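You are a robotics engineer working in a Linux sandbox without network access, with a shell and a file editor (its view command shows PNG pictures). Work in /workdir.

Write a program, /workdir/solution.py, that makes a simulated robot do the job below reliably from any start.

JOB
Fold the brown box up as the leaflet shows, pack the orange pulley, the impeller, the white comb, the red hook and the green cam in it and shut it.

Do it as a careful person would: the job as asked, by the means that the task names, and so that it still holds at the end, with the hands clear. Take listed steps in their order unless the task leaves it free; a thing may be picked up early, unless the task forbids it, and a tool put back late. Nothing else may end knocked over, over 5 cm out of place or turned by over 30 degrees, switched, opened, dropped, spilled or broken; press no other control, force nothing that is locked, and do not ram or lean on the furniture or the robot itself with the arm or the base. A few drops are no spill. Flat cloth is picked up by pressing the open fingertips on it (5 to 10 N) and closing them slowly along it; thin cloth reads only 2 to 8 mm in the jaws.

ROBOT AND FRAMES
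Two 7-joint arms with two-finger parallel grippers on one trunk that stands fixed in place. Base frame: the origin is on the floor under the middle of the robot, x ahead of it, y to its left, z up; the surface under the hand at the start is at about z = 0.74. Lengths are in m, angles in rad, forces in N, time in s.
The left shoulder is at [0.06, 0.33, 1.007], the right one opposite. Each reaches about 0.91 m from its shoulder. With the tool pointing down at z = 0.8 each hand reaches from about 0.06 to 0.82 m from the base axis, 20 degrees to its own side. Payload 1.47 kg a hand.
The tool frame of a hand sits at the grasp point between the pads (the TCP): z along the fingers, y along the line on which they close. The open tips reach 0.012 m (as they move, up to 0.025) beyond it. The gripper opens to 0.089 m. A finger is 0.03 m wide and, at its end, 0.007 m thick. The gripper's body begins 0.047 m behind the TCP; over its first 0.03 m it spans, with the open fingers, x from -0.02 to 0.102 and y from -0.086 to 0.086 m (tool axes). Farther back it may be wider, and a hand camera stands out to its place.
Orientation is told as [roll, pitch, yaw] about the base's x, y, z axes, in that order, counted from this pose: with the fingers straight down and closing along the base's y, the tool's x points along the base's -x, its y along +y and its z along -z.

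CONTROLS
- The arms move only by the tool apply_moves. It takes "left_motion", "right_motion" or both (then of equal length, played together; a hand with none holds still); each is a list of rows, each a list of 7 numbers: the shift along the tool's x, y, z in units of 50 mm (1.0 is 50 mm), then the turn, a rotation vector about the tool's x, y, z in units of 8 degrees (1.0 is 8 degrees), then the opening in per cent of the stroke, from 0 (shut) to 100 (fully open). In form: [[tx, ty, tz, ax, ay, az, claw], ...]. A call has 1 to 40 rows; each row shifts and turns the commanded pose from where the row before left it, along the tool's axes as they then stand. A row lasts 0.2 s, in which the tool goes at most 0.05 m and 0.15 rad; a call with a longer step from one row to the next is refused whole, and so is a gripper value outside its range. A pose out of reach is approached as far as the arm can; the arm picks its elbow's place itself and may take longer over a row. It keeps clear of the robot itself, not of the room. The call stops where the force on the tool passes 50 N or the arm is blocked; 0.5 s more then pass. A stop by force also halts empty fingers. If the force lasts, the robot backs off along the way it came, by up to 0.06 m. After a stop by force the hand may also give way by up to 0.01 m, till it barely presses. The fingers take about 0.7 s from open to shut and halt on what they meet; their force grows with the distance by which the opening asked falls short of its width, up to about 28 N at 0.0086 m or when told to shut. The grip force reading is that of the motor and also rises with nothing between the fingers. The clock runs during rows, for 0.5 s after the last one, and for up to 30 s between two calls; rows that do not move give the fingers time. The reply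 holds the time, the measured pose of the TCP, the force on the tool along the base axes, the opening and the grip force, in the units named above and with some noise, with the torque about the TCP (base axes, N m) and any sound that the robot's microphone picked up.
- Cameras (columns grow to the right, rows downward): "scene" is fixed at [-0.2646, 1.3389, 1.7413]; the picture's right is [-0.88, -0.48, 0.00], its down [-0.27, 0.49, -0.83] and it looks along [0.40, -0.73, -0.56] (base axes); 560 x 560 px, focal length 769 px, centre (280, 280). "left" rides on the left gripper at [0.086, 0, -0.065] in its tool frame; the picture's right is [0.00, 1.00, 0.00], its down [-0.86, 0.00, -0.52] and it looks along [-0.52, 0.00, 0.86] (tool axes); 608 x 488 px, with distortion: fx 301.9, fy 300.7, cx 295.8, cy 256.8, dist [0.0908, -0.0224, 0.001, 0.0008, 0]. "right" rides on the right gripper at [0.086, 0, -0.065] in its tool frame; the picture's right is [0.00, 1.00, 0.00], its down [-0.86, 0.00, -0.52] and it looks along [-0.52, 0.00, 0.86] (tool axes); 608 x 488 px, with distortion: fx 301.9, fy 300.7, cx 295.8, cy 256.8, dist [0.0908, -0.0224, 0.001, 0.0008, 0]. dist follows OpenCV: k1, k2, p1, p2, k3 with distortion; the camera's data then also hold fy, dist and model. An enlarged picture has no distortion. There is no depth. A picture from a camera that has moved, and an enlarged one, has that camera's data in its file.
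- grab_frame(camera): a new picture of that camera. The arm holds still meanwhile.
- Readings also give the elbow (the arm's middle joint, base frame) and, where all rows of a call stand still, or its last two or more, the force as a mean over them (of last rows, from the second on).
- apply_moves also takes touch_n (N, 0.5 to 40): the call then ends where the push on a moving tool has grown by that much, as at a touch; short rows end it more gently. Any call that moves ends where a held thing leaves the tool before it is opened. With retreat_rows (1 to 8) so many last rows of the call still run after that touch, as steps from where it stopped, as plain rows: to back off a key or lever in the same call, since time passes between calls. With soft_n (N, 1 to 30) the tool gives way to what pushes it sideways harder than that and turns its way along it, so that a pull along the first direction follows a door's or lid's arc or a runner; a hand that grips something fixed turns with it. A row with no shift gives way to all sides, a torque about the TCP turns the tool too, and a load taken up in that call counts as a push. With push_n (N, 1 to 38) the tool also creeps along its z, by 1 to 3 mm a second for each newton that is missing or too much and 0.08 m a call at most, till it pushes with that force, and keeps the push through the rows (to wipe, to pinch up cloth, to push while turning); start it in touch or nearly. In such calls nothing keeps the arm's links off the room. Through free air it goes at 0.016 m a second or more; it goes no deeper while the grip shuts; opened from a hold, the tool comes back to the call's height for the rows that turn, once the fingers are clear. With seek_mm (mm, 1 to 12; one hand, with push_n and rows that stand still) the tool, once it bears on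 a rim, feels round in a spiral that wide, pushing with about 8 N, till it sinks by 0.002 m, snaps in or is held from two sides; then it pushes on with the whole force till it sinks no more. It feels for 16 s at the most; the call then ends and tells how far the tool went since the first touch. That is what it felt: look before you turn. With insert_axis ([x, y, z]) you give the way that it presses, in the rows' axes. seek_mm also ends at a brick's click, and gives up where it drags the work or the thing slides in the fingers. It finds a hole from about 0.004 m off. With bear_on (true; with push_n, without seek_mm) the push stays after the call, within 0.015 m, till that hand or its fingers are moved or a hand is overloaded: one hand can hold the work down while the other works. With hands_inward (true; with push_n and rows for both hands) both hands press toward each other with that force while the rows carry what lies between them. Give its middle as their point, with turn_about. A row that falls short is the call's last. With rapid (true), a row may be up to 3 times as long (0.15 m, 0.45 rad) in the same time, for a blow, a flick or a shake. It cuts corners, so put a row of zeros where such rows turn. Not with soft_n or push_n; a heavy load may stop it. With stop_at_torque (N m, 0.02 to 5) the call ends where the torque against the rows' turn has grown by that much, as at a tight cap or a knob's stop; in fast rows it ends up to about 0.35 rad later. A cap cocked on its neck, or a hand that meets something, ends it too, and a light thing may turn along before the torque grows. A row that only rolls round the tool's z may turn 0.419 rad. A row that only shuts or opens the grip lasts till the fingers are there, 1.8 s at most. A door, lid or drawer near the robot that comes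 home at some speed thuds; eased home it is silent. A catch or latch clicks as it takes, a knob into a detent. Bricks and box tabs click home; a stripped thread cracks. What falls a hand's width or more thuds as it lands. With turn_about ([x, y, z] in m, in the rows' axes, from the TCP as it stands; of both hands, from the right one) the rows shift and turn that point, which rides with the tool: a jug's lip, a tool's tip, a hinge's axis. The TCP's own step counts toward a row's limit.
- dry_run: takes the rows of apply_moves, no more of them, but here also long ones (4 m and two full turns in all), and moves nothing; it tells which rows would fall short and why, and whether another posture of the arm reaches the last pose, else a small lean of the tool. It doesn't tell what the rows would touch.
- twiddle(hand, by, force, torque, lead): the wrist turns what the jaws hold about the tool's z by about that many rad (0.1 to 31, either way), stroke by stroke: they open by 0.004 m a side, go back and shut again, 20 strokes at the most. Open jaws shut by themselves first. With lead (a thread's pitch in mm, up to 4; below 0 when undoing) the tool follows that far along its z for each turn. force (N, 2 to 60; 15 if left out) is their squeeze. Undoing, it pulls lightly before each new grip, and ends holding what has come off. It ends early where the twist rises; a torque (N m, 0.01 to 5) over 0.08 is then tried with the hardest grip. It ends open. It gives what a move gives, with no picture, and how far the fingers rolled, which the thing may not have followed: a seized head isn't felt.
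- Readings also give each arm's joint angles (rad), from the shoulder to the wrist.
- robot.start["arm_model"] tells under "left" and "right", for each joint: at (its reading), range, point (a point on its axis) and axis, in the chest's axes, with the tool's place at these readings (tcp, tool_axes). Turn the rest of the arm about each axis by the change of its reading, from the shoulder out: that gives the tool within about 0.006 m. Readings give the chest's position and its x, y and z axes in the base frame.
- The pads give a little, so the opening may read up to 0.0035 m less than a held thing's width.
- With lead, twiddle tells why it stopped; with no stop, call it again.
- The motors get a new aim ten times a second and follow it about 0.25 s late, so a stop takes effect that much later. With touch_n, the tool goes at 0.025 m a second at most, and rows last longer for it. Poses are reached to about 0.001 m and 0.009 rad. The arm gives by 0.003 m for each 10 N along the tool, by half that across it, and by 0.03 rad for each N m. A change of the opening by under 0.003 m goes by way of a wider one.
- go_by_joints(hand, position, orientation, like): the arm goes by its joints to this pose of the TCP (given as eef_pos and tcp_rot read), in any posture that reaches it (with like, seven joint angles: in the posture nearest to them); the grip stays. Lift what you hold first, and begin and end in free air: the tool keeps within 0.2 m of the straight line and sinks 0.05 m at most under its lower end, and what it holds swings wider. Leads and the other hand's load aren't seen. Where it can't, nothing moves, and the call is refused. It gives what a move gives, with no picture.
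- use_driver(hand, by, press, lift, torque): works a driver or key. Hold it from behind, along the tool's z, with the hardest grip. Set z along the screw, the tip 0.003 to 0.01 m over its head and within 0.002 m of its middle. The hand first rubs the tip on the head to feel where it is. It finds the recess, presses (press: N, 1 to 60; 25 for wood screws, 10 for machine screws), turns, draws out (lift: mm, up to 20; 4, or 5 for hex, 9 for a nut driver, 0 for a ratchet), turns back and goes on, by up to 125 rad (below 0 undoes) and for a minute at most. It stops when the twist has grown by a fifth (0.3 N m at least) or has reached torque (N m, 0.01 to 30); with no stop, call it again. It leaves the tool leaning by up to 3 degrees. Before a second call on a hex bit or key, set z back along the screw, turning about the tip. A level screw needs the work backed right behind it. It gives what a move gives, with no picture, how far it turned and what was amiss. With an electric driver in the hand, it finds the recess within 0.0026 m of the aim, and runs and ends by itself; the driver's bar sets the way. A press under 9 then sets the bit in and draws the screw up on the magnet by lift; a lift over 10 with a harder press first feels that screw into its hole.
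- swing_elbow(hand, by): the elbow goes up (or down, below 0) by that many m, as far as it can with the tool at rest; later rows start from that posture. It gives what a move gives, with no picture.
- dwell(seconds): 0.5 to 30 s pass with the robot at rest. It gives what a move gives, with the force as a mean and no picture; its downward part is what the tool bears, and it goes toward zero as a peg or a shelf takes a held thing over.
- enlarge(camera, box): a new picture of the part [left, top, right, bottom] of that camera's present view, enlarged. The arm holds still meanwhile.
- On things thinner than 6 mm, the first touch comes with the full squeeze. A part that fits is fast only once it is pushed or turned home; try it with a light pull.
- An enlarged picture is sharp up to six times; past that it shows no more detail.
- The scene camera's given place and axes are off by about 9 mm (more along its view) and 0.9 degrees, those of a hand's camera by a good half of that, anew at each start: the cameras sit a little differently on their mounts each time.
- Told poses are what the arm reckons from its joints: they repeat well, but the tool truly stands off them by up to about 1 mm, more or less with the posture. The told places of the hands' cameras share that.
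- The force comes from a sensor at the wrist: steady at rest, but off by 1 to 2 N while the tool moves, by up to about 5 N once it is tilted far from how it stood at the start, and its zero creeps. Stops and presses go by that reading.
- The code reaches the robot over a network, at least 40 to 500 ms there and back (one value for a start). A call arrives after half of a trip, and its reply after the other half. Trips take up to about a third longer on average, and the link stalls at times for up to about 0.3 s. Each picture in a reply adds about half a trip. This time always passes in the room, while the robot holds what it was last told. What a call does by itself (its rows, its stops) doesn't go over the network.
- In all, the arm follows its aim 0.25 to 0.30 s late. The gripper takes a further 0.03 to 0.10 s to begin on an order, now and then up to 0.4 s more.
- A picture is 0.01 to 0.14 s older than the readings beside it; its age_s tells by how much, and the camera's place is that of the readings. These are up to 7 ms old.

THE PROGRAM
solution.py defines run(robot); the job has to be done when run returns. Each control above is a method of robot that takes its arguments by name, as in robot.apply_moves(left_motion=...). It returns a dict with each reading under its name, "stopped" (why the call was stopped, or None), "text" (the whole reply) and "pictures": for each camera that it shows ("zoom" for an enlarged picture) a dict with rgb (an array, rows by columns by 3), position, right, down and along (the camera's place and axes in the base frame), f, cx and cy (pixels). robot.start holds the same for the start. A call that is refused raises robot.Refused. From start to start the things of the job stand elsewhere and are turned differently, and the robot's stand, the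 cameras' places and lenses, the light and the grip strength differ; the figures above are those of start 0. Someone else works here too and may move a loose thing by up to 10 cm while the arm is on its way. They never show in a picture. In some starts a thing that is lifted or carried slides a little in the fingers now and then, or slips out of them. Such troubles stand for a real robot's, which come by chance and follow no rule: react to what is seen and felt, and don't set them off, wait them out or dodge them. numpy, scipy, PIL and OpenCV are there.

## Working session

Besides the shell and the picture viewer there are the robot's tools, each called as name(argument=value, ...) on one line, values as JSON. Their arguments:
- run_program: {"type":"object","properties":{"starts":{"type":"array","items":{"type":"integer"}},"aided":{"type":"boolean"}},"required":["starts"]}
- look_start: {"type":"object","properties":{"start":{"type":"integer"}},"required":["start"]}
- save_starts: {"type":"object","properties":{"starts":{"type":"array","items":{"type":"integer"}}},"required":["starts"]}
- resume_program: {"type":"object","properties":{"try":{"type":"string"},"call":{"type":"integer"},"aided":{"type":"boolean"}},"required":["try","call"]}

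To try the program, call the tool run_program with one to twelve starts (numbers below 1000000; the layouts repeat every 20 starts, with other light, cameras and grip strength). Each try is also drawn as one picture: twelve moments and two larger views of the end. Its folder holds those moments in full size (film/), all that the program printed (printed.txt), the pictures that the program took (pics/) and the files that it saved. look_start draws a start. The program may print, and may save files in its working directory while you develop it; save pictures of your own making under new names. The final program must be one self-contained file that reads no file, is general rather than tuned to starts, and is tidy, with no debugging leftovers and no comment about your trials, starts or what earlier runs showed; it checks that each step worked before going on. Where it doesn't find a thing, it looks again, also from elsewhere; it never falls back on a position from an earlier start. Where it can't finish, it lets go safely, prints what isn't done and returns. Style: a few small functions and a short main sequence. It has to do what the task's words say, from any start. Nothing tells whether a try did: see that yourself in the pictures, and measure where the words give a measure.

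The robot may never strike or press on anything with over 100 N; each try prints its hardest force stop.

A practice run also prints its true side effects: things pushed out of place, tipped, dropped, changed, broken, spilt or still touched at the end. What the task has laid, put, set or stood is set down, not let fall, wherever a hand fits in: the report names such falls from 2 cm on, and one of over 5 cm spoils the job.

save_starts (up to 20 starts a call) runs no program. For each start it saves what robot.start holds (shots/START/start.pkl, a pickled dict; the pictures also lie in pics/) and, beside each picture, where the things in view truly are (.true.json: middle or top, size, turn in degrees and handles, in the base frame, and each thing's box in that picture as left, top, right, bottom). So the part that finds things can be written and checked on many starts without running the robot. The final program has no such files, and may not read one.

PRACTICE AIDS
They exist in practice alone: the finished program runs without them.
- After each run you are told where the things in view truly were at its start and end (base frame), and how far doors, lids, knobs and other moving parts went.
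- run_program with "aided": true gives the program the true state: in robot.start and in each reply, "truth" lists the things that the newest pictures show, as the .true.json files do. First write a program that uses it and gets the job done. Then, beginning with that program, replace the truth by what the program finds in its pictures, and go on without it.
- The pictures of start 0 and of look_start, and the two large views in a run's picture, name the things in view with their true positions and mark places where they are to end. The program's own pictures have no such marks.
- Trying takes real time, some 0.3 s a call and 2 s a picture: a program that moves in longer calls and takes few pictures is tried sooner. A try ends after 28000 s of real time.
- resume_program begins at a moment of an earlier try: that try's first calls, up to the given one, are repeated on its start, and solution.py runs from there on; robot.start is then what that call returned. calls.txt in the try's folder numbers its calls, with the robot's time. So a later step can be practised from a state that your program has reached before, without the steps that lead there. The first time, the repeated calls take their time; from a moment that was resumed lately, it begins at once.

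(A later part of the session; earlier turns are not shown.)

```bash
cd /workdir && cat core.py && cat dev.py && cat solution.py && cat doc.txt
```

```text
import re
import numpy as np
from collections import namedtuple
from scipy.spatial.transform import Rotation

DOWN = np.diag([-1.0, 1.0, -1.0])
STROKE = 88.9
HANDS = ("left", "right")
SHOULDER = {"left": (60, 330, 1007), "right": (60, -330, 1007)}
JOINT_GIVE = np.array([0.6, 1.1, 1.6, 0.7, 0, 0.65, 0])
U, V, Z = np.eye(3)
Stop = namedtuple("Stop", "tcp axes width pace")


def vec(*a):
    return np.array(a, float)


def turn(axis, degrees):
    return Rotation.from_euler(axis, degrees, degrees=True).as_matrix()


def polar(degrees):
    return np.cos(np.radians(degrees)), np.sin(np.radians(degrees))


def grip(yaw=0, lean_u=0, lean_v=0):
    """Tool axes: fingers down, turned by yaw, the wrist then leant toward +u and +v."""
    return turn("x", -lean_v) @ turn("y", lean_u) @ turn("z", yaw) @ DOWN


def finger_reach(width):
    """How far the finger tips stand beyond the TCP at this opening."""
    return np.sqrt(55 ** 2 - (width / 2 - 9) ** 2) - 30.04


class Snag(Exception):
    """A step didn't go as it should."""


class Arms:
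    """Both hands, moved by way points that are given in mm in the frame of the box."""

    def __init__(self, robot):
        self.robot, self.reply, self.model = robot, robot.start, robot.start["arm_model"]
        self.origin, self.frame = vec(0, 0, 740), np.eye(3)
        self.carrying, self.clicks = False, 0
        self.aim, self.zero = {}, {h: np.zeros(3) for h in HANDS}
        for hand in HANDS:
            self.aim[hand] = Stop(*self.pose(hand), self.width(hand), 0)

    def set_frame(self, x, y, yaw):
        self.origin[:2], self.frame = (x, y), turn("z", yaw)

    def to_base(self, point):
        return self.origin + np.asarray(point, float) @ self.frame.T

    def to_box(self, point):
        return (np.asarray(point, float) - self.origin) @ self.frame

    def pose(self, hand):
        axes = Rotation.from_euler("xyz", self.reply[hand + "_tcp_rot"]).as_matrix() @ DOWN
        return 1000 * np.array(self.reply[hand + "_eef_pos"]), axes

    def width(self, hand):
        return 1000 * self.reply[hand + "_width"]

    def tip(self, hand, offset=(0, 0, 0)):
        tcp, axes = self.pose(hand)
        return self.to_box(tcp + axes @ (vec(0, 0, finger_reach(self.width(hand))) + offset))

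    def force(self, hand):
        reading = self.reply.get(hand + "_mean force", self.reply[hand + "_wrist_force"])
        return (np.array(reading) - self.zero[hand]) @ self.frame

    def settle(self, hand):
        """With the hand in free air: take its pose as its aim and its force reading as zero."""
        self.zero[hand] = self.zero[hand] + self.frame @ self.force(hand)
        self.aim[hand] = self.aim[hand]._replace(tcp=self.pose(hand)[0])

    def resync(self, hand):
        self.aim[hand] = Stop(*self.pose(hand), self.aim[hand].width, 0)

    def at(self, point, axes, width=0, pace=40, offset=(0, 0, 0)):
        """Way point that puts the middle of the tips, or a point offset from it, at this point."""
        axes = self.frame @ axes
        return Stop(self.to_base(point) - axes @ (vec(0, 0, finger_reach(width)) + offset), axes, width, pace)

    def easy(self, hand, point, axes):
        """The tool axes, leant as far as needed to keep the wrist well within the arm's reach."""
        arm = np.asarray(point) - 271 * axes[:, 2] - self.to_box(SHOULDER[hand])
        span = np.linalg.norm(arm)
        tilt = (np.clip(span, 300, 670) - span) / 271
        return Rotation.from_rotvec(tilt * np.cross(Z, arm) / span).as_matrix() @ axes

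    def by(self, hand, shift=(0, 0, 0), width=None, pace=40):
        """Way point at this shift from the hand's present aim."""
        aim = self.aim[hand]
        return Stop(aim.tcp + self.frame @ shift, aim.axes, aim.width if width is None else width, pace)

    def touch(self, hand, stop, newtons):
        """Moves a hand toward a way point and tells whether it met something on the way."""
        try:
            self.move(options={"touch_n": newtons}, **{hand: [stop]})
        except Snag:
            if "as was asked" in (self.reply["stopped"] or ""):
                return True
            raise
        return False

    def move(self, hold=0, options=None, **ways):
        """Runs the hands' way points together. Card that slides off the fingers is no reason to stop."""
        steps = self.interpolate(ways, hold)
        while any(steps.values()):
            rows = {hand + "_motion": [row(a, b) for a, b in zip([self.aim[hand]] + stops, stops[:40])]
                    for hand, stops in steps.items()}
            self.reply = self.robot.apply_moves(**rows, **(options or {}))
            self.clicks += self.reply["text"].count("click")
            stopped = self.reply["stopped"] or ""
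            if "left the tool" in stopped and not self.carrying:
                steps = self.take_up(steps, int(re.search(r"row (\d+)", stopped + " row 40").group(1)))
                continue
            self.aim.update({hand: stops[:40][-1] for hand, stops in steps.items()})
            if stopped or "out of reach" in self.reply["text"]:
                for hand in HANDS if stopped else ways:
                    self.resync(hand)
                raise Snag("a move was cut short")
            steps = {hand: stops[40:] for hand, stops in steps.items()}

    def take_up(self, steps, number):
        """The steps that are left after a stop in this row, for both hands, as a stop slackens both."""
        left = {hand: stops[min(number, len(stops)) - 1:] for hand, stops in steps.items()}
        count = len(next(iter(left.values())))
        ways = {hand: [stop._replace(pace=50) for stop in left.get(hand, [self.aim[hand]] * count)] for hand in HANDS}
        for hand in HANDS:
            self.resync(hand)
            ways[hand].insert(0, ways[hand][0]._replace(pace=4))
        return self.interpolate(ways, 0)

    def interpolate(self, ways, hold):
        steps = {hand: [self.aim[hand]] for hand in ways}
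        for stops in zip(*ways.values()):
            legs = [(steps[h][-1], s, Rotation.from_matrix(steps[h][-1].axes.T @ s.axes).as_rotvec())
                    for h, s in zip(ways, stops)]
            count = max(rows_needed(*leg) for leg in legs)
            for hand, (a, b, spin) in zip(ways, legs):
                steps[hand] += [Stop(a.tcp + t * (b.tcp - a.tcp), a.axes @ Rotation.from_rotvec(t * spin).as_matrix(),
                                     a.width + t * (b.width - a.width), 0) for t in np.arange(1, count + 1) / count]
        return {hand: stops[1:] + stops[-1:] * hold for hand, stops in steps.items()}

    def give(self, hand, force):
        """How far the arm, as it now stands, yields when the work pushes on the tool with this force."""
        model = self.model[hand]
        rotation, shift, joints = np.eye(3), np.zeros(3), []
        bends = np.array(self.reply[hand + "_joint angles"]) - model["at"]
        for point, axis, bend in zip(np.array(model["point"]), np.array(model["axis"]), bends):
            joints.append((rotation @ point + shift, rotation @ axis))
            spin = Rotation.from_rotvec(axis * bend).as_matrix()
            rotation, shift = rotation @ spin, shift + rotation @ (point - spin @ point)
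        tcp = rotation @ model["tcp"] + shift
        levers = np.array([np.cross(axis, tcp - point) for point, axis in joints]) @ self.frame
        return 0.2 * force + (JOINT_GIVE * (levers @ force)) @ levers

    def bear(self, hand, force):
        """Shifts the aim of a hand that is in touch until the work pushes back with this force."""
        for _ in range(2):
            miss = self.force(hand) - force
            if np.linalg.norm(miss) < 4:
                break
            self.move(1, **{hand: [self.by(hand, self.give(hand, miss), pace=4)]})

    def fly(self, hand, stop):
        """Takes a hand through free air to a way point, with the elbow upright and the wrist unwound."""
        side, arm, ahead = 1 if hand == "left" else -1, stop.tcp - SHOULDER[hand], -stop.axes[:, 0]
        bearing, yaw = np.degrees(np.arctan2([arm[1], ahead[1]], [arm[0], ahead[0]]))
        like = np.radians([-side * bearing, 15, 0, 110, 0, 90, side * (yaw - bearing) % 360 - 180])
        self.reply = self.robot.go_by_joints(hand=hand, position=(stop.tcp / 1000).tolist(), like=like.tolist(),
                                             orientation=Rotation.from_matrix(stop.axes @ DOWN).as_euler("xyz").tolist())
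        self.resync(hand)
        if self.reply["stopped"]:
            raise Snag("a move was cut short")

    def rise(self, hand, height, width=None):
        return self.by(hand, max(0, height - self.tip(hand)[2]) * Z, width)


def rows_needed(a, b, spin):
    return int(np.ceil(max(np.linalg.norm(b.tcp - a.tcp) / b.pace, np.linalg.norm(spin) / 0.14, 1) - 1e-6))


def row(a, b):
    spin = Rotation.from_matrix(a.axes.T @ b.axes).as_rotvec(degrees=True)
    return [*(a.axes.T @ (b.tcp - a.tcp) / 50).tolist(), *(spin / 8).tolist(), float(np.clip(100 * b.width / STROKE, 0, 100))]
import sys,json,pickle,inspect,time,traceback,os
import core,vision,steps
from steps import *
np.set_printoptions(precision=1,suppress=True,linewidth=200)
f=lambda v,n=0:'('+' '.join(f'{x:.{n}f}' for x in v)+')'
short=lambda n:''.join(w[0] for w in n.split()[2:])
class Spy:
    """wraps the robot: counts calls, logs"""
    def __init__(s,r,base=0): s.r=r; s.start=r.start; s.Refused=r.Refused; s.n=base; s.truth={}
    def __getattr__(s,k):
        def call(**a):
            r=getattr(s.r,k)(**a); s.n+=1
            if k=='grab_frame': s.truth={t['name']:t for t in r.get('truth',[])}
            return r
        return call
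LOG=open('log.txt','w')
def log(*a,show=False):
    print(*a,file=LOG,flush=True)
    if show: print(*a)
class Dev(Arms):
    verbose=False; joints=True
    def move(s,hold=0,options=None,**ways):
        ok=False
        try: super().move(hold,options,**ways); ok=True
        finally:
            fr=[x for x in inspect.stack(0)[1:] if x.function not in('move','travel','touch')][0]; r=s.reply; o=f"#{s.robot.n}[{r['t']}] {fr.function}:{fr.lineno}"
            for h in ways: o+=f" {h[0].upper()}{f(s.tip(h),1)} e{f((s.pose(h)[0]-s.aim[h].tcp)@s.frame)} F{f(s.force(h))}"+(f" w{s.width(h):.1f}" if s.width(h)>0.2 else '')+(' J'+f(np.degrees(r[h+'_joint angles'])) if s.joints else '')
            extra=[l for l in r['text'].split('\n') if l and not l.startswith(('stops so far','left_','right_','chest','t:','left joints','right joints'))]
            log(o,*[e[:200] for e in extra],show=s.verbose or (not ok and not options))
    def fly(s,hand,stop):
        try: super().fly(hand,stop)
        finally:
            r=s.reply; extra=[l for l in r['text'].split('\n') if l and not l.startswith(('stops so far','left_','right_','chest','t:','left joints','right joints'))]
            log(f"#{s.robot.n}[{r['t']}] fly {hand[0].upper()}{f(s.tip(hand))} e{f(s.pose(hand)[0]-stop.tcp)} J{f(np.degrees(r[hand+'_joint angles']))}",*[e[:200] for e in extra],show=s.verbose or bool(extra))
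    def peek(s,tag='',cam='left'):
        s.robot.grab_frame(camera=cam); log('   PEEK',tag,s.truth(),show=True)
    def truth(s):
        T=s.robot.truth; b=T.get('brown box')
        return (f(s.to_box(np.array(b['centre'])*1000))+f" {b['yaw']:.0f} {b['tilt']} " if b else '')+' '.join(short(n)+str(round(t['now'])) for n,t in sorted(T.items()) if 'now' in t and abs(t['now'])>1.4)
class DevBox(Box):
    def believe(s,pose,folds,share):
        ok=super().believe(pose,folds,share); nm=lambda k:k if isinstance(k,str) else k[0]+''.join('-+'[i>0] for i in k[1:])
        log(f'   FIT #{s.arms.robot.n} {share:.2f}',pose,' '.join(f'{nm(k)}{folds[k]:.0f}' for k in s.loose),'| true',s.arms.truth(),show=s.show)
        return ok
    loose=(); show=False
    def track(s,view,loose): s.loose=list(loose); return super().track(view,loose)
    def note_parts(s,view):
        seen=super().note_parts(view); T=s.arms.robot.truth
        log(f'   PARTS #{s.arms.robot.n}',*[n.split()[-1]+'m%.0f'%s.parts[n][0]+(f(np.r_[s.parts[n][1:3]-1000*np.array(T[n]['centre'][:2]),(s.parts[n][3]-T[n]['yaw']+45)%90-45]) if n in T else f(s.parts[n][1:])) for n in seen])
        return seen
def setup(robot,src=None,k=None):
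    """src: run folder to take the state before step k from"""
    if src:
        st=pickle.load(open(f'/workdir/runs/{src}/state{k}.pkl','rb')); robot.start['arm_model']=st['model']
        arms=Dev(Spy(robot,st['n'])); box=DevBox(arms); box.__dict__.update(st['box']); arms.zero=st['zero']; arms.set_frame(*box.pose)
    else: arms=Dev(Spy(robot)); box=DevBox(arms)
    return arms,box
def dev_attempt(arms,action):
    try: return action()
    except (Snag,arms.robot.Refused) as e:
        log(f'SNAG #{arms.robot.n}',e,[f'{x.name}:{x.lineno}' for x in traceback.extract_tb(e.__traceback__) if x.name not in('<lambda>','move','dev_attempt')],show=True); let_go(arms)
steps.attempt=dev_attempt
def play(arms,box,first=0,last=99):
    for k,(name,action,check,*a) in enumerate(steps.STEPS):
        if not first<=k<=last: continue
        pickle.dump(dict(model=arms.model,n=arms.robot.n,zero=arms.zero,box={q:v for q,v in box.__dict__.items() if q!='arms'}),open(f'state{k}.pkl','wb'))
        if k==1: log('TABLE',f(box.table))
        log(f'STEP {k} #{arms.robot.n} t{arms.reply["t"]:.0f} {name}')
        def checked(*a):
            ok=check(*a)
            if not ok: log('CHECK FAILED',k,name,f'#{arms.robot.n}',box.packed if k==11 else arms.truth(),show=True)
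            return ok
        if not dev_attempt(arms,lambda: achieve(arms,box,action,checked,*a)): return False
    return True
import sys; sys.path.insert(0,'/workdir')
from dev import *
def run(robot):
    arms,box=setup(robot,'062_start4',6); arms.joints=False
    arms.aim['left']=arms.aim['left']._replace(width=50)
    def ang():
        arms.robot.grab_frame(camera='left');T=dict(arms.robot.truth); arms.robot.grab_frame(camera='right'); T.update(arms.robot.truth); return ' '.join(short(n)+'%.1f'%T[n]['now'] for n in ('brown box front wall','brown box wall top','brown box inner wall','brown box left front ear','brown box right front ear') if n in T)
    at = press_edge(arms, "right", -81.5 * V, -V, 110, grip(90), 11)
    arc = [(11, 109.5, 11), (22, 107.5, 9), (33, 106, 7), (45, 105, 6), (57, 104, 5), (68, 103.5, 4), (81, 103, 4), (90, 102, 4)]
    way = [at(np.sqrt(radius ** 2 - z ** 2), z, 4, load) for z, radius, load in arc]+[at(30, 96, 6, 3), at(12, 98, 6, 3), at(-3, 97, 6, 3)]
    for w in way:
        arms.move(right=[w]); t=arms.tip('right',(-15,0,0)); print(f(t,1),'r%.1f'%np.hypot(t[1]+81.5,t[2]),f(arms.force('right'),1),ang())
    arms.move(10,right=way[-1:])
    arms.move(right=[at(40, 98, 15), at(80, 90, 15), at(115, 85, 20)]); print(ang())
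    roll_front(arms); print(ang())
    arms.move(2, right=[arms.by("right", width=0, pace=1), arms.at((0, -74, 75), grip(180)),
                        arms.at((0, -74, 60), grip(180), 0, 5), arms.at((0, -74, 51), grip(180), 0, 2)])
    arms.move(right=[arms.at((0, -74, 100), grip(180))]); print(ang(),arms.clicks)
"""Folds the mailer box in the leaflet's order, packs the five parts in it and shuts it.

Lengths are in mm and angles in degrees. The box's frame lies on the table under the middle of the base panel,
with v toward the lid, u across it (away from the robot) and z up.
"""
```

```bash
cd /workdir && cat steps.py
```

```text
from vision import *
from contextlib import suppress


def park(arms, left=90, right=None, middle=0):
    """Takes the hands up and apart to either side of this v, and turns them to these yaws."""
    arms.move(**{hand: [arms.rise(hand, 170, 0)] for hand in HANDS})
    for hand, yaw, v in zip(HANDS, (left, right), (250, -200)):
        axes = arms.frame.T @ arms.aim[hand].axes if yaw is None else grip(yaw)
        arms.fly(hand, arms.at((0, middle + v, 220), axes))


def let_go(arms):
    """Sets down what a hand still carries, loosens the fingers and lifts both hands off the work."""
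    for hand in HANDS:
        with suppress(Snag):
            if arms.carrying and arms.width(hand) > 12:
                arms.touch(hand, arms.by(hand, -arms.tip(hand)[2] * Z, pace=5), 5)
    arms.carrying = False
    for hand in HANDS:
        width = min(arms.width(hand) + 10, 88)
        with suppress(Snag):
            arms.move(**{hand: [arms.by(hand, 2 * Z, width, 1), arms.by(hand, 70 * Z, width, 10)]})


def look(arms, box, expected=None, middle=0, yaw=90, lean=18, camera=(0, 0, 320)):
    """Looks at the box, measures where it is and the creases that should have moved, and gives the view."""
    park(arms, yaw, middle=middle)
    for shift in ((0, 0, 0), (30, 40, 80), (-30, -40, 80)):
        arms.move(left=[arms.at(middle * V + camera + shift, grip(yaw, 0, lean), offset=CAMERA)])
        view = box.view("left")
        if box.track(view, expected or {}):
            return view
    raise Snag("the box isn't seen as it should be")


def survey(arms, box):
    """Views the blank with each camera from two sides, which also tells how the cameras sit on the hands."""
    def view_from(hand, x, y, z, axes):
        arms.fly(hand, arms.at(arms.to_box((x, y, TABLE + z + height)), arms.frame.T @ axes))
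        return box.view(hand)

    for height in (0, 40, -30):
        arms.move(**{hand: [arms.rise(hand, 260, 0)] for hand in HANDS})
        views = [view_from("right", 400, -170, 300, grip(0, 15)), view_from("left", 400, 190, 300, grip(0, 15)),
                 view_from("left", 440, 200, 250, grip(180, -10)), view_from("left", 400, 450, 280, grip(90)),
                 view_from("right", 400, 0, 300, grip(0, 15, -10)), view_from("right", 440, 50, 250, grip(180, -10, -10))]
        pose = search([views[1], views[4]], {}, vec(440, 120, 0), (176, 176, 51))
        if box.believe(*fit(views, {}, pose, mounts=list(box.mounts.values()))):
            box.table = table_edges(views[1], views[0], box.corners())
            for view in views:
                box.note_parts(view)
            return


def surveyed(arms, box):
    return box.table is not None


def work_spot(box, ys, liked, zones):
    """A pose for the box with table all round its sides and no part in these zones (u, v, half sizes)."""
    def worth(y):
        gaps = [np.linalg.norm(np.maximum(abs(spot[1:3] - (x + u, y + v)) - half, 0))
                for spot in box.parts.values() for u, v, *half in zones]
        return min(gaps + [32]) - 0.02 * abs(y - liked)

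    x = max(box.table[0] + 163, 375)
    return vec(x, max(ys, key=worth), 0)


def bring(arms, box, goal, drag):
    for _ in range(5):
        if np.all(abs(box.pose - goal) < (8, 12, 4.5)):
            return
        drag(arms, box, goal)
        box.pose = goal
        look(arms, box)
    raise Snag("the box doesn't slide into place")


def drag_blank(arms, box, goal):
    """Drags the blank under a finger of each hand, turning a little beyond the goal since the fingers slip."""
    spots = {"left": (vec(55, 122, 0), grip(180, 0, 15)), "right": (-165 * V, grip(180, 0, -15))}
    park(arms, 180, 180)
    ways, holds = {hand: [] for hand in HANDS}, {}
    for hand, (spot, axes) in spots.items():
        hold_down(arms, hand, spot, arms.easy(hand, spot, axes), newtons=10)
        holds[hand] = arms.to_box(arms.aim[hand].tcp), arms.frame.T @ arms.aim[hand].axes
    for pose in np.linspace(box.pose, goal - (0, 0, 0.2 * box.pose[2]), 5)[1:]:
        arms.set_frame(*pose)
        for hand, (tcp, axes) in holds.items():
            ways[hand].append(Stop(arms.to_base(tcp), arms.frame @ axes, 0, 10))
    arms.move(**ways)
    arms.move(**{hand: [arms.by(hand, 16 * Z, pace=6)] for hand in HANDS})


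def drag_tray(arms, box, goal):
    wall, axes = vec(0, -78, 30), grip(180)
    park(arms, right=180)
    arms.move(right=[arms.at(wall + 60 * Z, axes, 40), arms.at(wall, axes, 40, 15), arms.at(wall, axes)])
    arms.set_frame(*goal)
    arms.move(right=[arms.at(wall, axes, 0, 15), arms.at(wall, axes, 40), arms.at(wall + 70 * Z, axes, 40)])


def square_blank(arms, box):
    zones = [(0, -97, 87, 97), (0, 0, 140, 138), (0, -212, 20, 20), (0, 0, 178, 20)]
    bring(arms, box, work_spot(box, range(170, 241, 5), 180, zones), drag_blank)


def hold_down(arms, hand, point, axes, width=0, brace=(0, 0, 0), newtons=25):
    force = newtons * Z + brace
    arms.move(**{hand: [arms.at(point + 85 * Z, axes, width), arms.at(point + 14 * Z, axes, width, 15)]})
    arms.settle(hand)
    card = point + 3 * Z
    arms.move(1, **{hand: [arms.at(card, axes, width, 4), arms.at(card - 0.8 * arms.give(hand, force), axes, width, 4)]})
    arms.bear(hand, force)


def let_up(arms, hand):
    tip, axes, width = arms.tip(hand), arms.frame.T @ arms.aim[hand].axes, arms.aim[hand].width
    width += 8 * (width > 0)
    arms.move(**{hand: [arms.by(hand, 4 * Z, width), arms.at(tip + 3 * Z, axes, width, 5),
                        arms.at(tip + 90 * Z, axes, width)]})


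def press_edge(arms, hand, hinge, out, length, axes, newtons):
    """Sets a shut hand on the table and presses it against a panel's edge. Gives a maker of way points for it."""
    nose, slack = (-15 * np.sign(axes[:, 0] @ out), -4 * np.sign(round(axes[2, 1], 3)), 0), 0

    def at(distance, z, pace=40, load=0, lift=0):
        point = hinge + (distance + slack) * out + z * Z - arms.give(hand, load * out + lift * Z)
        return arms.at(point, axes, 0, pace, nose)

    arms.move(**{hand: [at(length + 7, 85), at(length + 7, 6, 15)]})
    arms.settle(hand)
    arms.move(1, **{hand: [at(length + 7, -0.7, 3), at(length, -0.7, 3), at(length, -0.7, 2.5, newtons)]})
    if arms.force(hand) @ out > 2:
        arms.bear(hand, newtons * out + 2 * Z)
        slack = np.clip((arms.tip(hand, nose) - hinge) @ out - length, -5, 5)
    return at


def fold_panel(arms, hand, hinge, out, length, axes, angle):
    """Raises a flat panel a little by its edge, gets under it and holds it bent far over, as card springs back."""
    at, lever = press_edge(arms, hand, hinge, out, length, axes, 13), 0.8 * length
    way = [at(length * c, length * s, 4, 13) for c, s in map(polar, (8, 16, 24, 32))]
    way += [at(length + 8, length * 0.53, 8), at(length + 8, 1, 15), at(length, 1, 5, 10)]
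    way += [at(length * c, length * s - 10, 6, 10) for c, s in map(polar, range(20, 56, 7))]
    way += [at(lever * c + 1.5 * s, lever * s - 1.5 * c, 10, 6) for c, s in map(polar, np.linspace(70, angle - 20, 5))]
    c, s = polar(angle)
    arms.move(22, **{hand: way + [at(lever * c, lever * s + 3, 4, 10 * s, -10 * c)]})
    arms.move(**{hand: [at(-15, 50, 15), at(10, 90, 20)]})


def fold_edgewise(arms, s, middle, half_width, length, lean, angle):
    """Folds the panel on the near (-1) or far (1) edge of the base or the lid, which the other hand holds down."""
    hand, holder = HANDS[::s]
    park(arms, 180, 0, 0.9 * middle)
    hold_down(arms, holder, middle * V - 45 * s * U, grip(90 - 90 * s, 0, -25 * s), brace=-4 * s * U)
    fold_panel(arms, hand, middle * V + half_width * s * U, s * U, length, grip(90 + 90 * s, 0, lean * s), angle)
    let_up(arms, holder)


def fold_side(arms, box, s):
    square_blank(arms, box)
    fold_edgewise(arms, s, 0, 86.5, 53, 15, 147)


def side_stands(arms, box, s):
    look(arms, box, {("side", s): 85, ("ear", s, -1): -12, ("ear", s, 1): -12})
    return box.folds["side", s] > 72


def sweep_ear(arms, hand, s, e, axes):
    """Sweeps an ear round with one finger and pinches it against its side to crease it."""
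    def at(du, dv, z=20, width=0, pace=15):
        point, finger = vec(s * (86.5 + du), e * (78.5 + dv), z), (0, -np.sign(s * axes[0, 1]) * (width / 2 + 4), 0)
        return arms.at(point, arms.easy(hand, point + s * width / 2 * U, axes), width, pace, finger)

    arms.move(12, **{hand: [at(48, 35, 90, pace=40), at(48, 35), at(48, 35), at(18, 58), at(0, 61), at(-23, 55),
                            at(-40, 38), at(-42, 34, 20, 76, 1.2), at(-46, 15, 20, 76), at(-42, -10, 20, 76),
                            at(-24, -25, 20, 26, 3)]})
    arms.move(**{hand: [at(-76, -25, 20, 84, 8), at(-66, -25, 20, 84, 6), at(-66, -25, 90, 84, 30)]})


def fold_ears(arms, box, e):
    """Folds in the two ears at the front (-1) or the back (1)."""
    hand, holder = HANDS[::e]
    park(arms, 270, 90)
    hold_down(arms, holder, (-70 if e > 0 else 45) * V, grip(180 - 90 * e, 0, -10 * e), 50)
    for s in (-1, 1):
        if box.folds["ear", s, e] < 50:
            sweep_ear(arms, hand, s, e, grip(180 + 90 * e, 0, 8 * e))
    let_up(arms, holder)


def ears_in(arms, box, e):
    look(arms, box, {name: 85 for s in (-1, 1) for name in (("side", s), ("ear", s, e))})
    return min(box.folds["ear", s, e] for s in (-1, 1)) > 50


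def raise_front(arms):
    """Lifts the front wall by the inner wall's edge, on an arc that keeps the finger pressed against it."""
    at = press_edge(arms, "right", -81.5 * V, -V, 110, grip(90), 11)
    arc = zip((11, 22, 33, 45, 57, 68, 81, 90), (109.5, 107.5, 106, 105, 104, 103.5, 103, 102), (11, 9, 7, 6, 5, 4, 4, 4))
    way = [at(np.sqrt(radius ** 2 - z ** 2), z, 4, load) for z, radius, load in arc]
    arms.move(10, right=way + [at(30, 96, 6, 3), at(12, 98, 6, 3), at(-3, 97, 6, 3)])
    arms.move(right=[at(40, 98, 15), at(80, 90, 15), at(115, 85, 20)])


def roll_front(arms):
    """One finger backs the front wall while the other rolls the inner wall over the ears and down."""
    def jaws(outer, inner, pace=6):
        a, b = (vec(0, -81.5 - distance, z) for distance, z in (outer, inner))
        lean = np.degrees(np.arctan2(b[2] - a[2], b[1] - a[1]))
        return arms.at((a + b) / 2, grip(180, 0, -lean), np.linalg.norm(b - a), pace)

    arms.move(right=[jaws((138, 50), (103, 85), 20), jaws((123, 40), (88, 75), 10)])
    arms.settle("right")
    arms.move(right=[jaws((88, 50), (53, 85)), jaws((53, 60), (18, 95)), jaws((25, 62), (-10, 97))])
    for outer, inner in [((13, 49), (-24, 84)), ((7, 40), (-27, 68)), ((5, 35), (-24, 57)), ((4, 30), (-21, 50)),
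                         ((3, 27), (-21, 40)), ((2.5, 20), (-26, 28)), ((2.5, 12), (-33, 14)), ((2, 12), (-24, 12)),
                         ((1.5, 13), (-16, 13)), ((1.5, 13), (-9, 13))]:
        arms.move(1, right=[jaws(outer, inner)])
        if arms.force("right")[2] > 32:
            raise Snag("the inner wall jams")
    arms.move(2, right=[arms.at((0, -78, 13), grip(180), 0, 4)])
    arms.move(right=[arms.at((0, -78, z), grip(180), 30, pace) for z, pace in ((18, 4), (20, 4), (75, 40))])


def fold_front(arms, box):
    """Raises and rolls the front wall, then presses on its top till the tabs click into their slots."""
    park(arms, 270, 90 + 90 * (box.folds.get("inner", 0) > 80))
    hold_down(arms, "left", 45 * V, grip(270, 0, 10), 50)
    if box.folds.get("inner", 0) <= 80:
        arms.clicks = 0
        raise_front(arms)
        roll_front(arms)
    for u, z in ((0, 51), (-45, 49), (45, 49)):
        if arms.clicks < 2:
            arms.move(2, right=[arms.at((u, -74, height), grip(180), 0, pace) for height, pace in ((80, 8), (60, 5), (z, 2))])
            arms.move(right=[arms.at((u, -74, 80), grip(180))])
    let_up(arms, "left")


def front_locked(arms, box):
    walls = {name: 89 for s in (-1, 1) for name in (("side", s), ("ear", s, -1))}
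    look(arms, box, {"front": 90, "rim": 82, "inner": 98, **walls})
    return box.folds["front"] > 84 and arms.clicks >= 2


def fold_back(arms, box):
    """Draws the lid onto the table, then creases the back wall by pinning it and tipping the tray up."""
    if box.folds.get("base", 0) < 5:
        last = int(min(130, box.table[1] - 360))
        zones = [(0, 0, 90, 85), (0, -102, 20, 20), (0, 227, 165, 20)]
        bring(arms, box, work_spot(box, range(last, min(last, 20) - 1, -5), 50, zones), drag_tray)
    park(arms, 180, 90)
    hold_down(arms, "left", vec(-8, 108, 0), grip(180, 0, 35), brace=4 * V)
    at = press_edge(arms, "right", 81.5 * V, -V, 164.5, grip(90), 9)

    def arc(angles, load, radius=164.5):
        return [at(radius * c - 6 * s, radius * s + 6 * c, 10, load * c, load * s) for c, s in map(polar, angles)]

    arms.move(15, right=arc(range(0, 91, 9), 9))
    arms.move(right=arc((80, 70, 60), 6) + arc([50], 0, 170) + arc([45], 0, 200))
    let_up(arms, "left")


def back_creased(arms, box):
    look(arms, box, {"base": 38, "back": 38}, 120)
    return box.folds["back"] > 25


def fold_wing(arms, box, s):
    fold_edgewise(arms, s, 227, 82, 44.5, 20, 155)


def wing_stands(arms, box, s):
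    look(arms, box, {("wing", s): 95}, 200)
    return box.folds["wing", s] > 84


def fold_flap(arms, box):
    """Folds the flap only part way, so that its spring will hold it against the front wall."""
    park(arms, 270, 0, 200)
    hold_down(arms, "right", 190 * V, grip(0, 0, -25), brace=-4 * V)
    fold_panel(arms, "left", 288 * V, V, 44, grip(270), 103)
    let_up(arms, "right")


def flap_stands(arms, box):
    look(arms, box, {"flap": 62}, 230)
    return box.folds["flap"] > 48


def lower_tray(arms, box):
    park(arms, 180, 90, 150)
    arc = [vec(0, 81.5 - 160 * c + 56 * s, 1.5 + 160 * s + 56 * c) for c, s in map(polar, range(60, -1, -10))]
    arms.move(right=[arms.at(point, grip(90), 0, 15) for point in arc])


def tray_level(arms, box):
    look(arms, box, {"base": 0, "back": box.folds["back"]}, 40)
    return box.folds["base"] < 6


def span(hand, point):
    return np.linalg.norm(point[:2] - SHOULDER[hand][:2])


def grip_room(box, name, yaw, tray):
    """The least gap that the fingers and the camera keep to other parts and to the box, if that lies at tray."""
    spot, ahead, across = box.parts[name][1:3], vec(*polar(yaw)), vec(*polar(yaw + 90))
    fingers = vec(*[spot + a * ahead + side * (PARTS[name].width / 2 + out) * across
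                    for out in (12, 23, 34) for side in (-1, 1) for a in (-16, 16)])
    u, v = (fingers - tray).T
    camera = spot - 102 * ahead - tray
    gaps = [*abs(np.maximum(abs(u) - 86.5, -78 - v)) - 4, max(abs(camera[0]) - 115, 70 - camera[1])]
    gaps += [np.linalg.norm(fingers[:4] - other[1:3], axis=1).min() - 22 for key, other in box.parts.items() if key != name]
    return min(gaps)


def plan_grip(arms, box, name):
    """The hand, the place of its tips, its axes, and how far the tray should first slide to make room."""
    part, spot = PARTS[name], box.parts[name][1:3]
    hand = "left" if span("right", spot) > max(675, span("left", spot)) else "right"
    liked = np.degrees(np.arctan2(*(spot - SHOULDER[hand][:2])[::-1])) + (-35 if hand == "right" else 35)
    yaws = range(0, 360, 10) if part.width == part.length else box.parts[name][3] + vec(90, 270)
    slides = [slide for slide in range(-120, 151, 30) if not slide or not box.holds(spot)
              and 0 < box.pose[1] + slide < 220 and span(hand, box.pose + (40, 30 + slide, 0)) < 700]

    def worth(plan):
        room = grip_room(box, name, plan[0], box.pose[:2] + (0, plan[1]))
        return min(room, 5) + 0.1 * min(room, 20) + 2 * polar(plan[0] - liked)[0] - 0.3 * abs(plan[1]) ** 0.5

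    yaw, slide = max(((yaw, slide) for yaw in yaws for slide in slides), key=worth)
    point = arms.to_box((*spot, TABLE + 3 * box.holds(spot)))
    axes = arms.easy(hand, point, arms.frame.T @ grip(yaw))
    return hand, point + (3 + 15 * abs(axes[2, 0]) + part.width / 2 * abs(axes[2, 1])) * Z, axes, slide


def seek_part(arms, box, name):
    """Looks over the table from one place after another till the part is seen."""
    park(arms)
    for x, y, yaw in ((420, -170, -10), (560, -120, -10), (350, -200, -90), (520, 0, -10), (480, -200, -180)):
        arms.fly("right", arms.at(arms.to_box((x, y, TABLE + 270)), arms.frame.T @ grip(yaw)))
        if name in box.note_parts(box.view("right")):
            return
    if name not in box.note_parts(look(arms, box, middle=100, camera=(0, 0, 420))):
        raise Snag(f"the {name} isn't found")


def hover(arms, box, name):
    """Brings a hand over the part, till the part is seen to lie where it was thought to. Gives the grip."""
    for _ in range(6):
        if name not in box.parts:
            seek_part(arms, box, name)
        hand, point, axes, slide = plan_grip(arms, box, name)
        if slide:
            bring(arms, box, vec(box.pose[0], box.pose[1] + slide, 0), drag_tray)
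            continue
        park(arms, 0 if hand == "left" else 90, middle=-60 if hand == "left" else 50)
        arms.move(**{hand: [arms.by(hand, width=88)]})
        arms.fly(hand, arms.at(point + 120 * Z, axes, 88))
        thought = box.parts.pop(name)
        if name in box.note_parts(box.view(hand)) and np.linalg.norm(box.parts[name][1:3] - thought[1:3]) < 10:
            plan = plan_grip(arms, box, name)
            if plan[0] == hand and not plan[3]:
                return plan[:3]
    raise Snag(f"the {name} can't be got at")


def pick(arms, box, name):
    hand, point, axes = hover(arms, box, name)
    width = PARTS[name].width
    arms.fly(hand, arms.at(point + 120 * Z, axes, 88))
    arms.move(**{hand: [arms.at(point + 60 * Z, axes, width + 18), arms.at(point + 25 * Z, axes, width + 18, 12)]})
    if arms.touch(hand, arms.at(point, axes, width + 18, 5), 6) and arms.tip(hand)[2] > point[2] + 5:
        raise Snag(f"the fingers don't get round the {name}")
    arms.move(2, **{hand: [arms.at(point, axes, width)._replace(width=0)]})
    arms.carrying = True
    if not 12 < arms.width(hand) < width + 12:
        raise Snag(f"the {name} isn't gripped")
    arms.move(**{hand: [arms.by(hand, 90 * Z, pace=20)]})
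    return hand


def set_down(arms, hand, name):
    berth, width = vec(*PARTS[name].berth, 0), arms.width(hand)
    axes = arms.easy(hand, berth, grip(0 if arms.aim[hand].axes[0, 0] < 0 else 180))

    def at(z, pace):
        return arms.at(berth + z * Z, axes, width, pace)._replace(width=0)

    arms.fly(hand, at(93, 0))
    arms.move(**{hand: [at(70, 15), at(30, 8)]})
    arms.touch(hand, at(1, 5), 5)
    if arms.tip(hand)[2] > 24 or arms.width(hand) < 12:
        raise Snag(f"the {name} doesn't get down into the box")
    arms.carrying = False
    arms.move(1, **{hand: [arms.by(hand, width=arms.width(hand) + 9)]})
    arms.move(**{hand: [arms.by(hand, 25 * Z, pace=10), arms.by(hand, 100 * Z)]})


def pack(arms, box):
    for name in PARTS:
        if name not in box.packed:
            attempt(arms, lambda: set_down(arms, pick(arms, box, name), name))
            all_packed(arms, box)


def all_packed(arms, box):
    box.note_contents(look(arms, box, middle=20))
    return len(box.packed) == len(PARTS)


def shut_lid(arms, box):
    """The left hand spans back wall and lid and rolls them shut. The right backs the box and tucks the flap in."""
    def spanning(distance, z, lean, pace=10):
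        return arms.at((0, 81.5 + distance, z), grip(180, 0, lean), 60, pace, (0, -30, 0))

    def face(v, z, lean=0, pace=10):
        return arms.at((0, v, z), grip(90, 0, lean), 0, pace, (-15, 0, 0))

    park(arms, 180, 90, 60)
    arms.move(left=[spanning(250, 150, 45, 40), spanning(250, 38, 72, 20)],
              right=[face(-110, 110, -25, 40), face(-100, 40, -25, 15)])
    arms.move(left=[spanning(60, 35, 72, 20), spanning(36, 35, 72), spanning(18, 42, 72), spanning(-1, 45, 72)],
              right=[face(-83, 40, -25)] * 4)
    arms.move(left=[spanning(-1, 45, 29, 6)])
    arms.move(right=[face(-115, 45, -25), face(-115, 60), face(-72, 60, 0, 4)])
    arms.move(left=[spanning(-1, 45, 15, 3)])
    arms.move(right=[face(-112, 62), face(-112, 42, -20), face(-83, 42, -20, 6)])
    arms.move(10, left=[spanning(-1, 45, 6, 3), spanning(-1, 45, -4, 2)])
    arms.move(left=[arms.by("left", (0, 5, 6), 68, 3), arms.by("left", (0, 30, 120), 68, 8)])
    arms.move(right=[face(-105, 45, -20), face(-105, 150, -20)])


def lid_shut(arms, box):
    inside = {("ear", -1, 1): 90, ("ear", 1, 1): 90, "flap": 88}
    look(arms, box, {"back": 90, "lid": 92, **inside}, yaw=270, lean=25, camera=(0, 250, 270))
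    return min(box.folds["back"], box.folds["lid"]) > 86


STEPS = [
    ("find the flat box", survey, surveyed),
    ("fold up the near side", fold_side, side_stands, -1),
    ("fold up the far side", fold_side, side_stands, 1),
    ("fold in the back ears", fold_ears, ears_in, 1),
    ("fold in the front ears", fold_ears, ears_in, -1),
    ("fold and lock the front wall", fold_front, front_locked),
    ("fold the back wall", fold_back, back_creased),
    ("fold the near wing", fold_wing, wing_stands, -1),
    ("fold the far wing", fold_wing, wing_stands, 1),
    ("fold the lid's flap", fold_flap, flap_stands),
    ("set the tray level", lower_tray, tray_level),
    ("pack the five parts", pack, all_packed),
    ("shut the lid", shut_lid, lid_shut)]


def attempt(arms, action):
    """Runs an action and gives its result. If it hits a snag, says so and lets go."""
    try:
        return action()
    except (Snag, arms.robot.Refused) as trouble:
        print("Snag:", trouble)
        let_go(arms)


def achieve(arms, box, action, check, *args):
    for _ in range(4):
        attempt(arms, lambda: action(arms, box, *args))
        if check(arms, box, *args):
            return True
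    return False


def run(robot):
    arms = Arms(robot)
    box = Box(arms)
    for number, (_, *step) in enumerate(STEPS):
        if not attempt(arms, lambda: achieve(arms, box, *step)):
            print("Not done:", "; ".join(job for job, *_ in STEPS[number:]))
            return
    print("The box is folded, packed and shut.")
```

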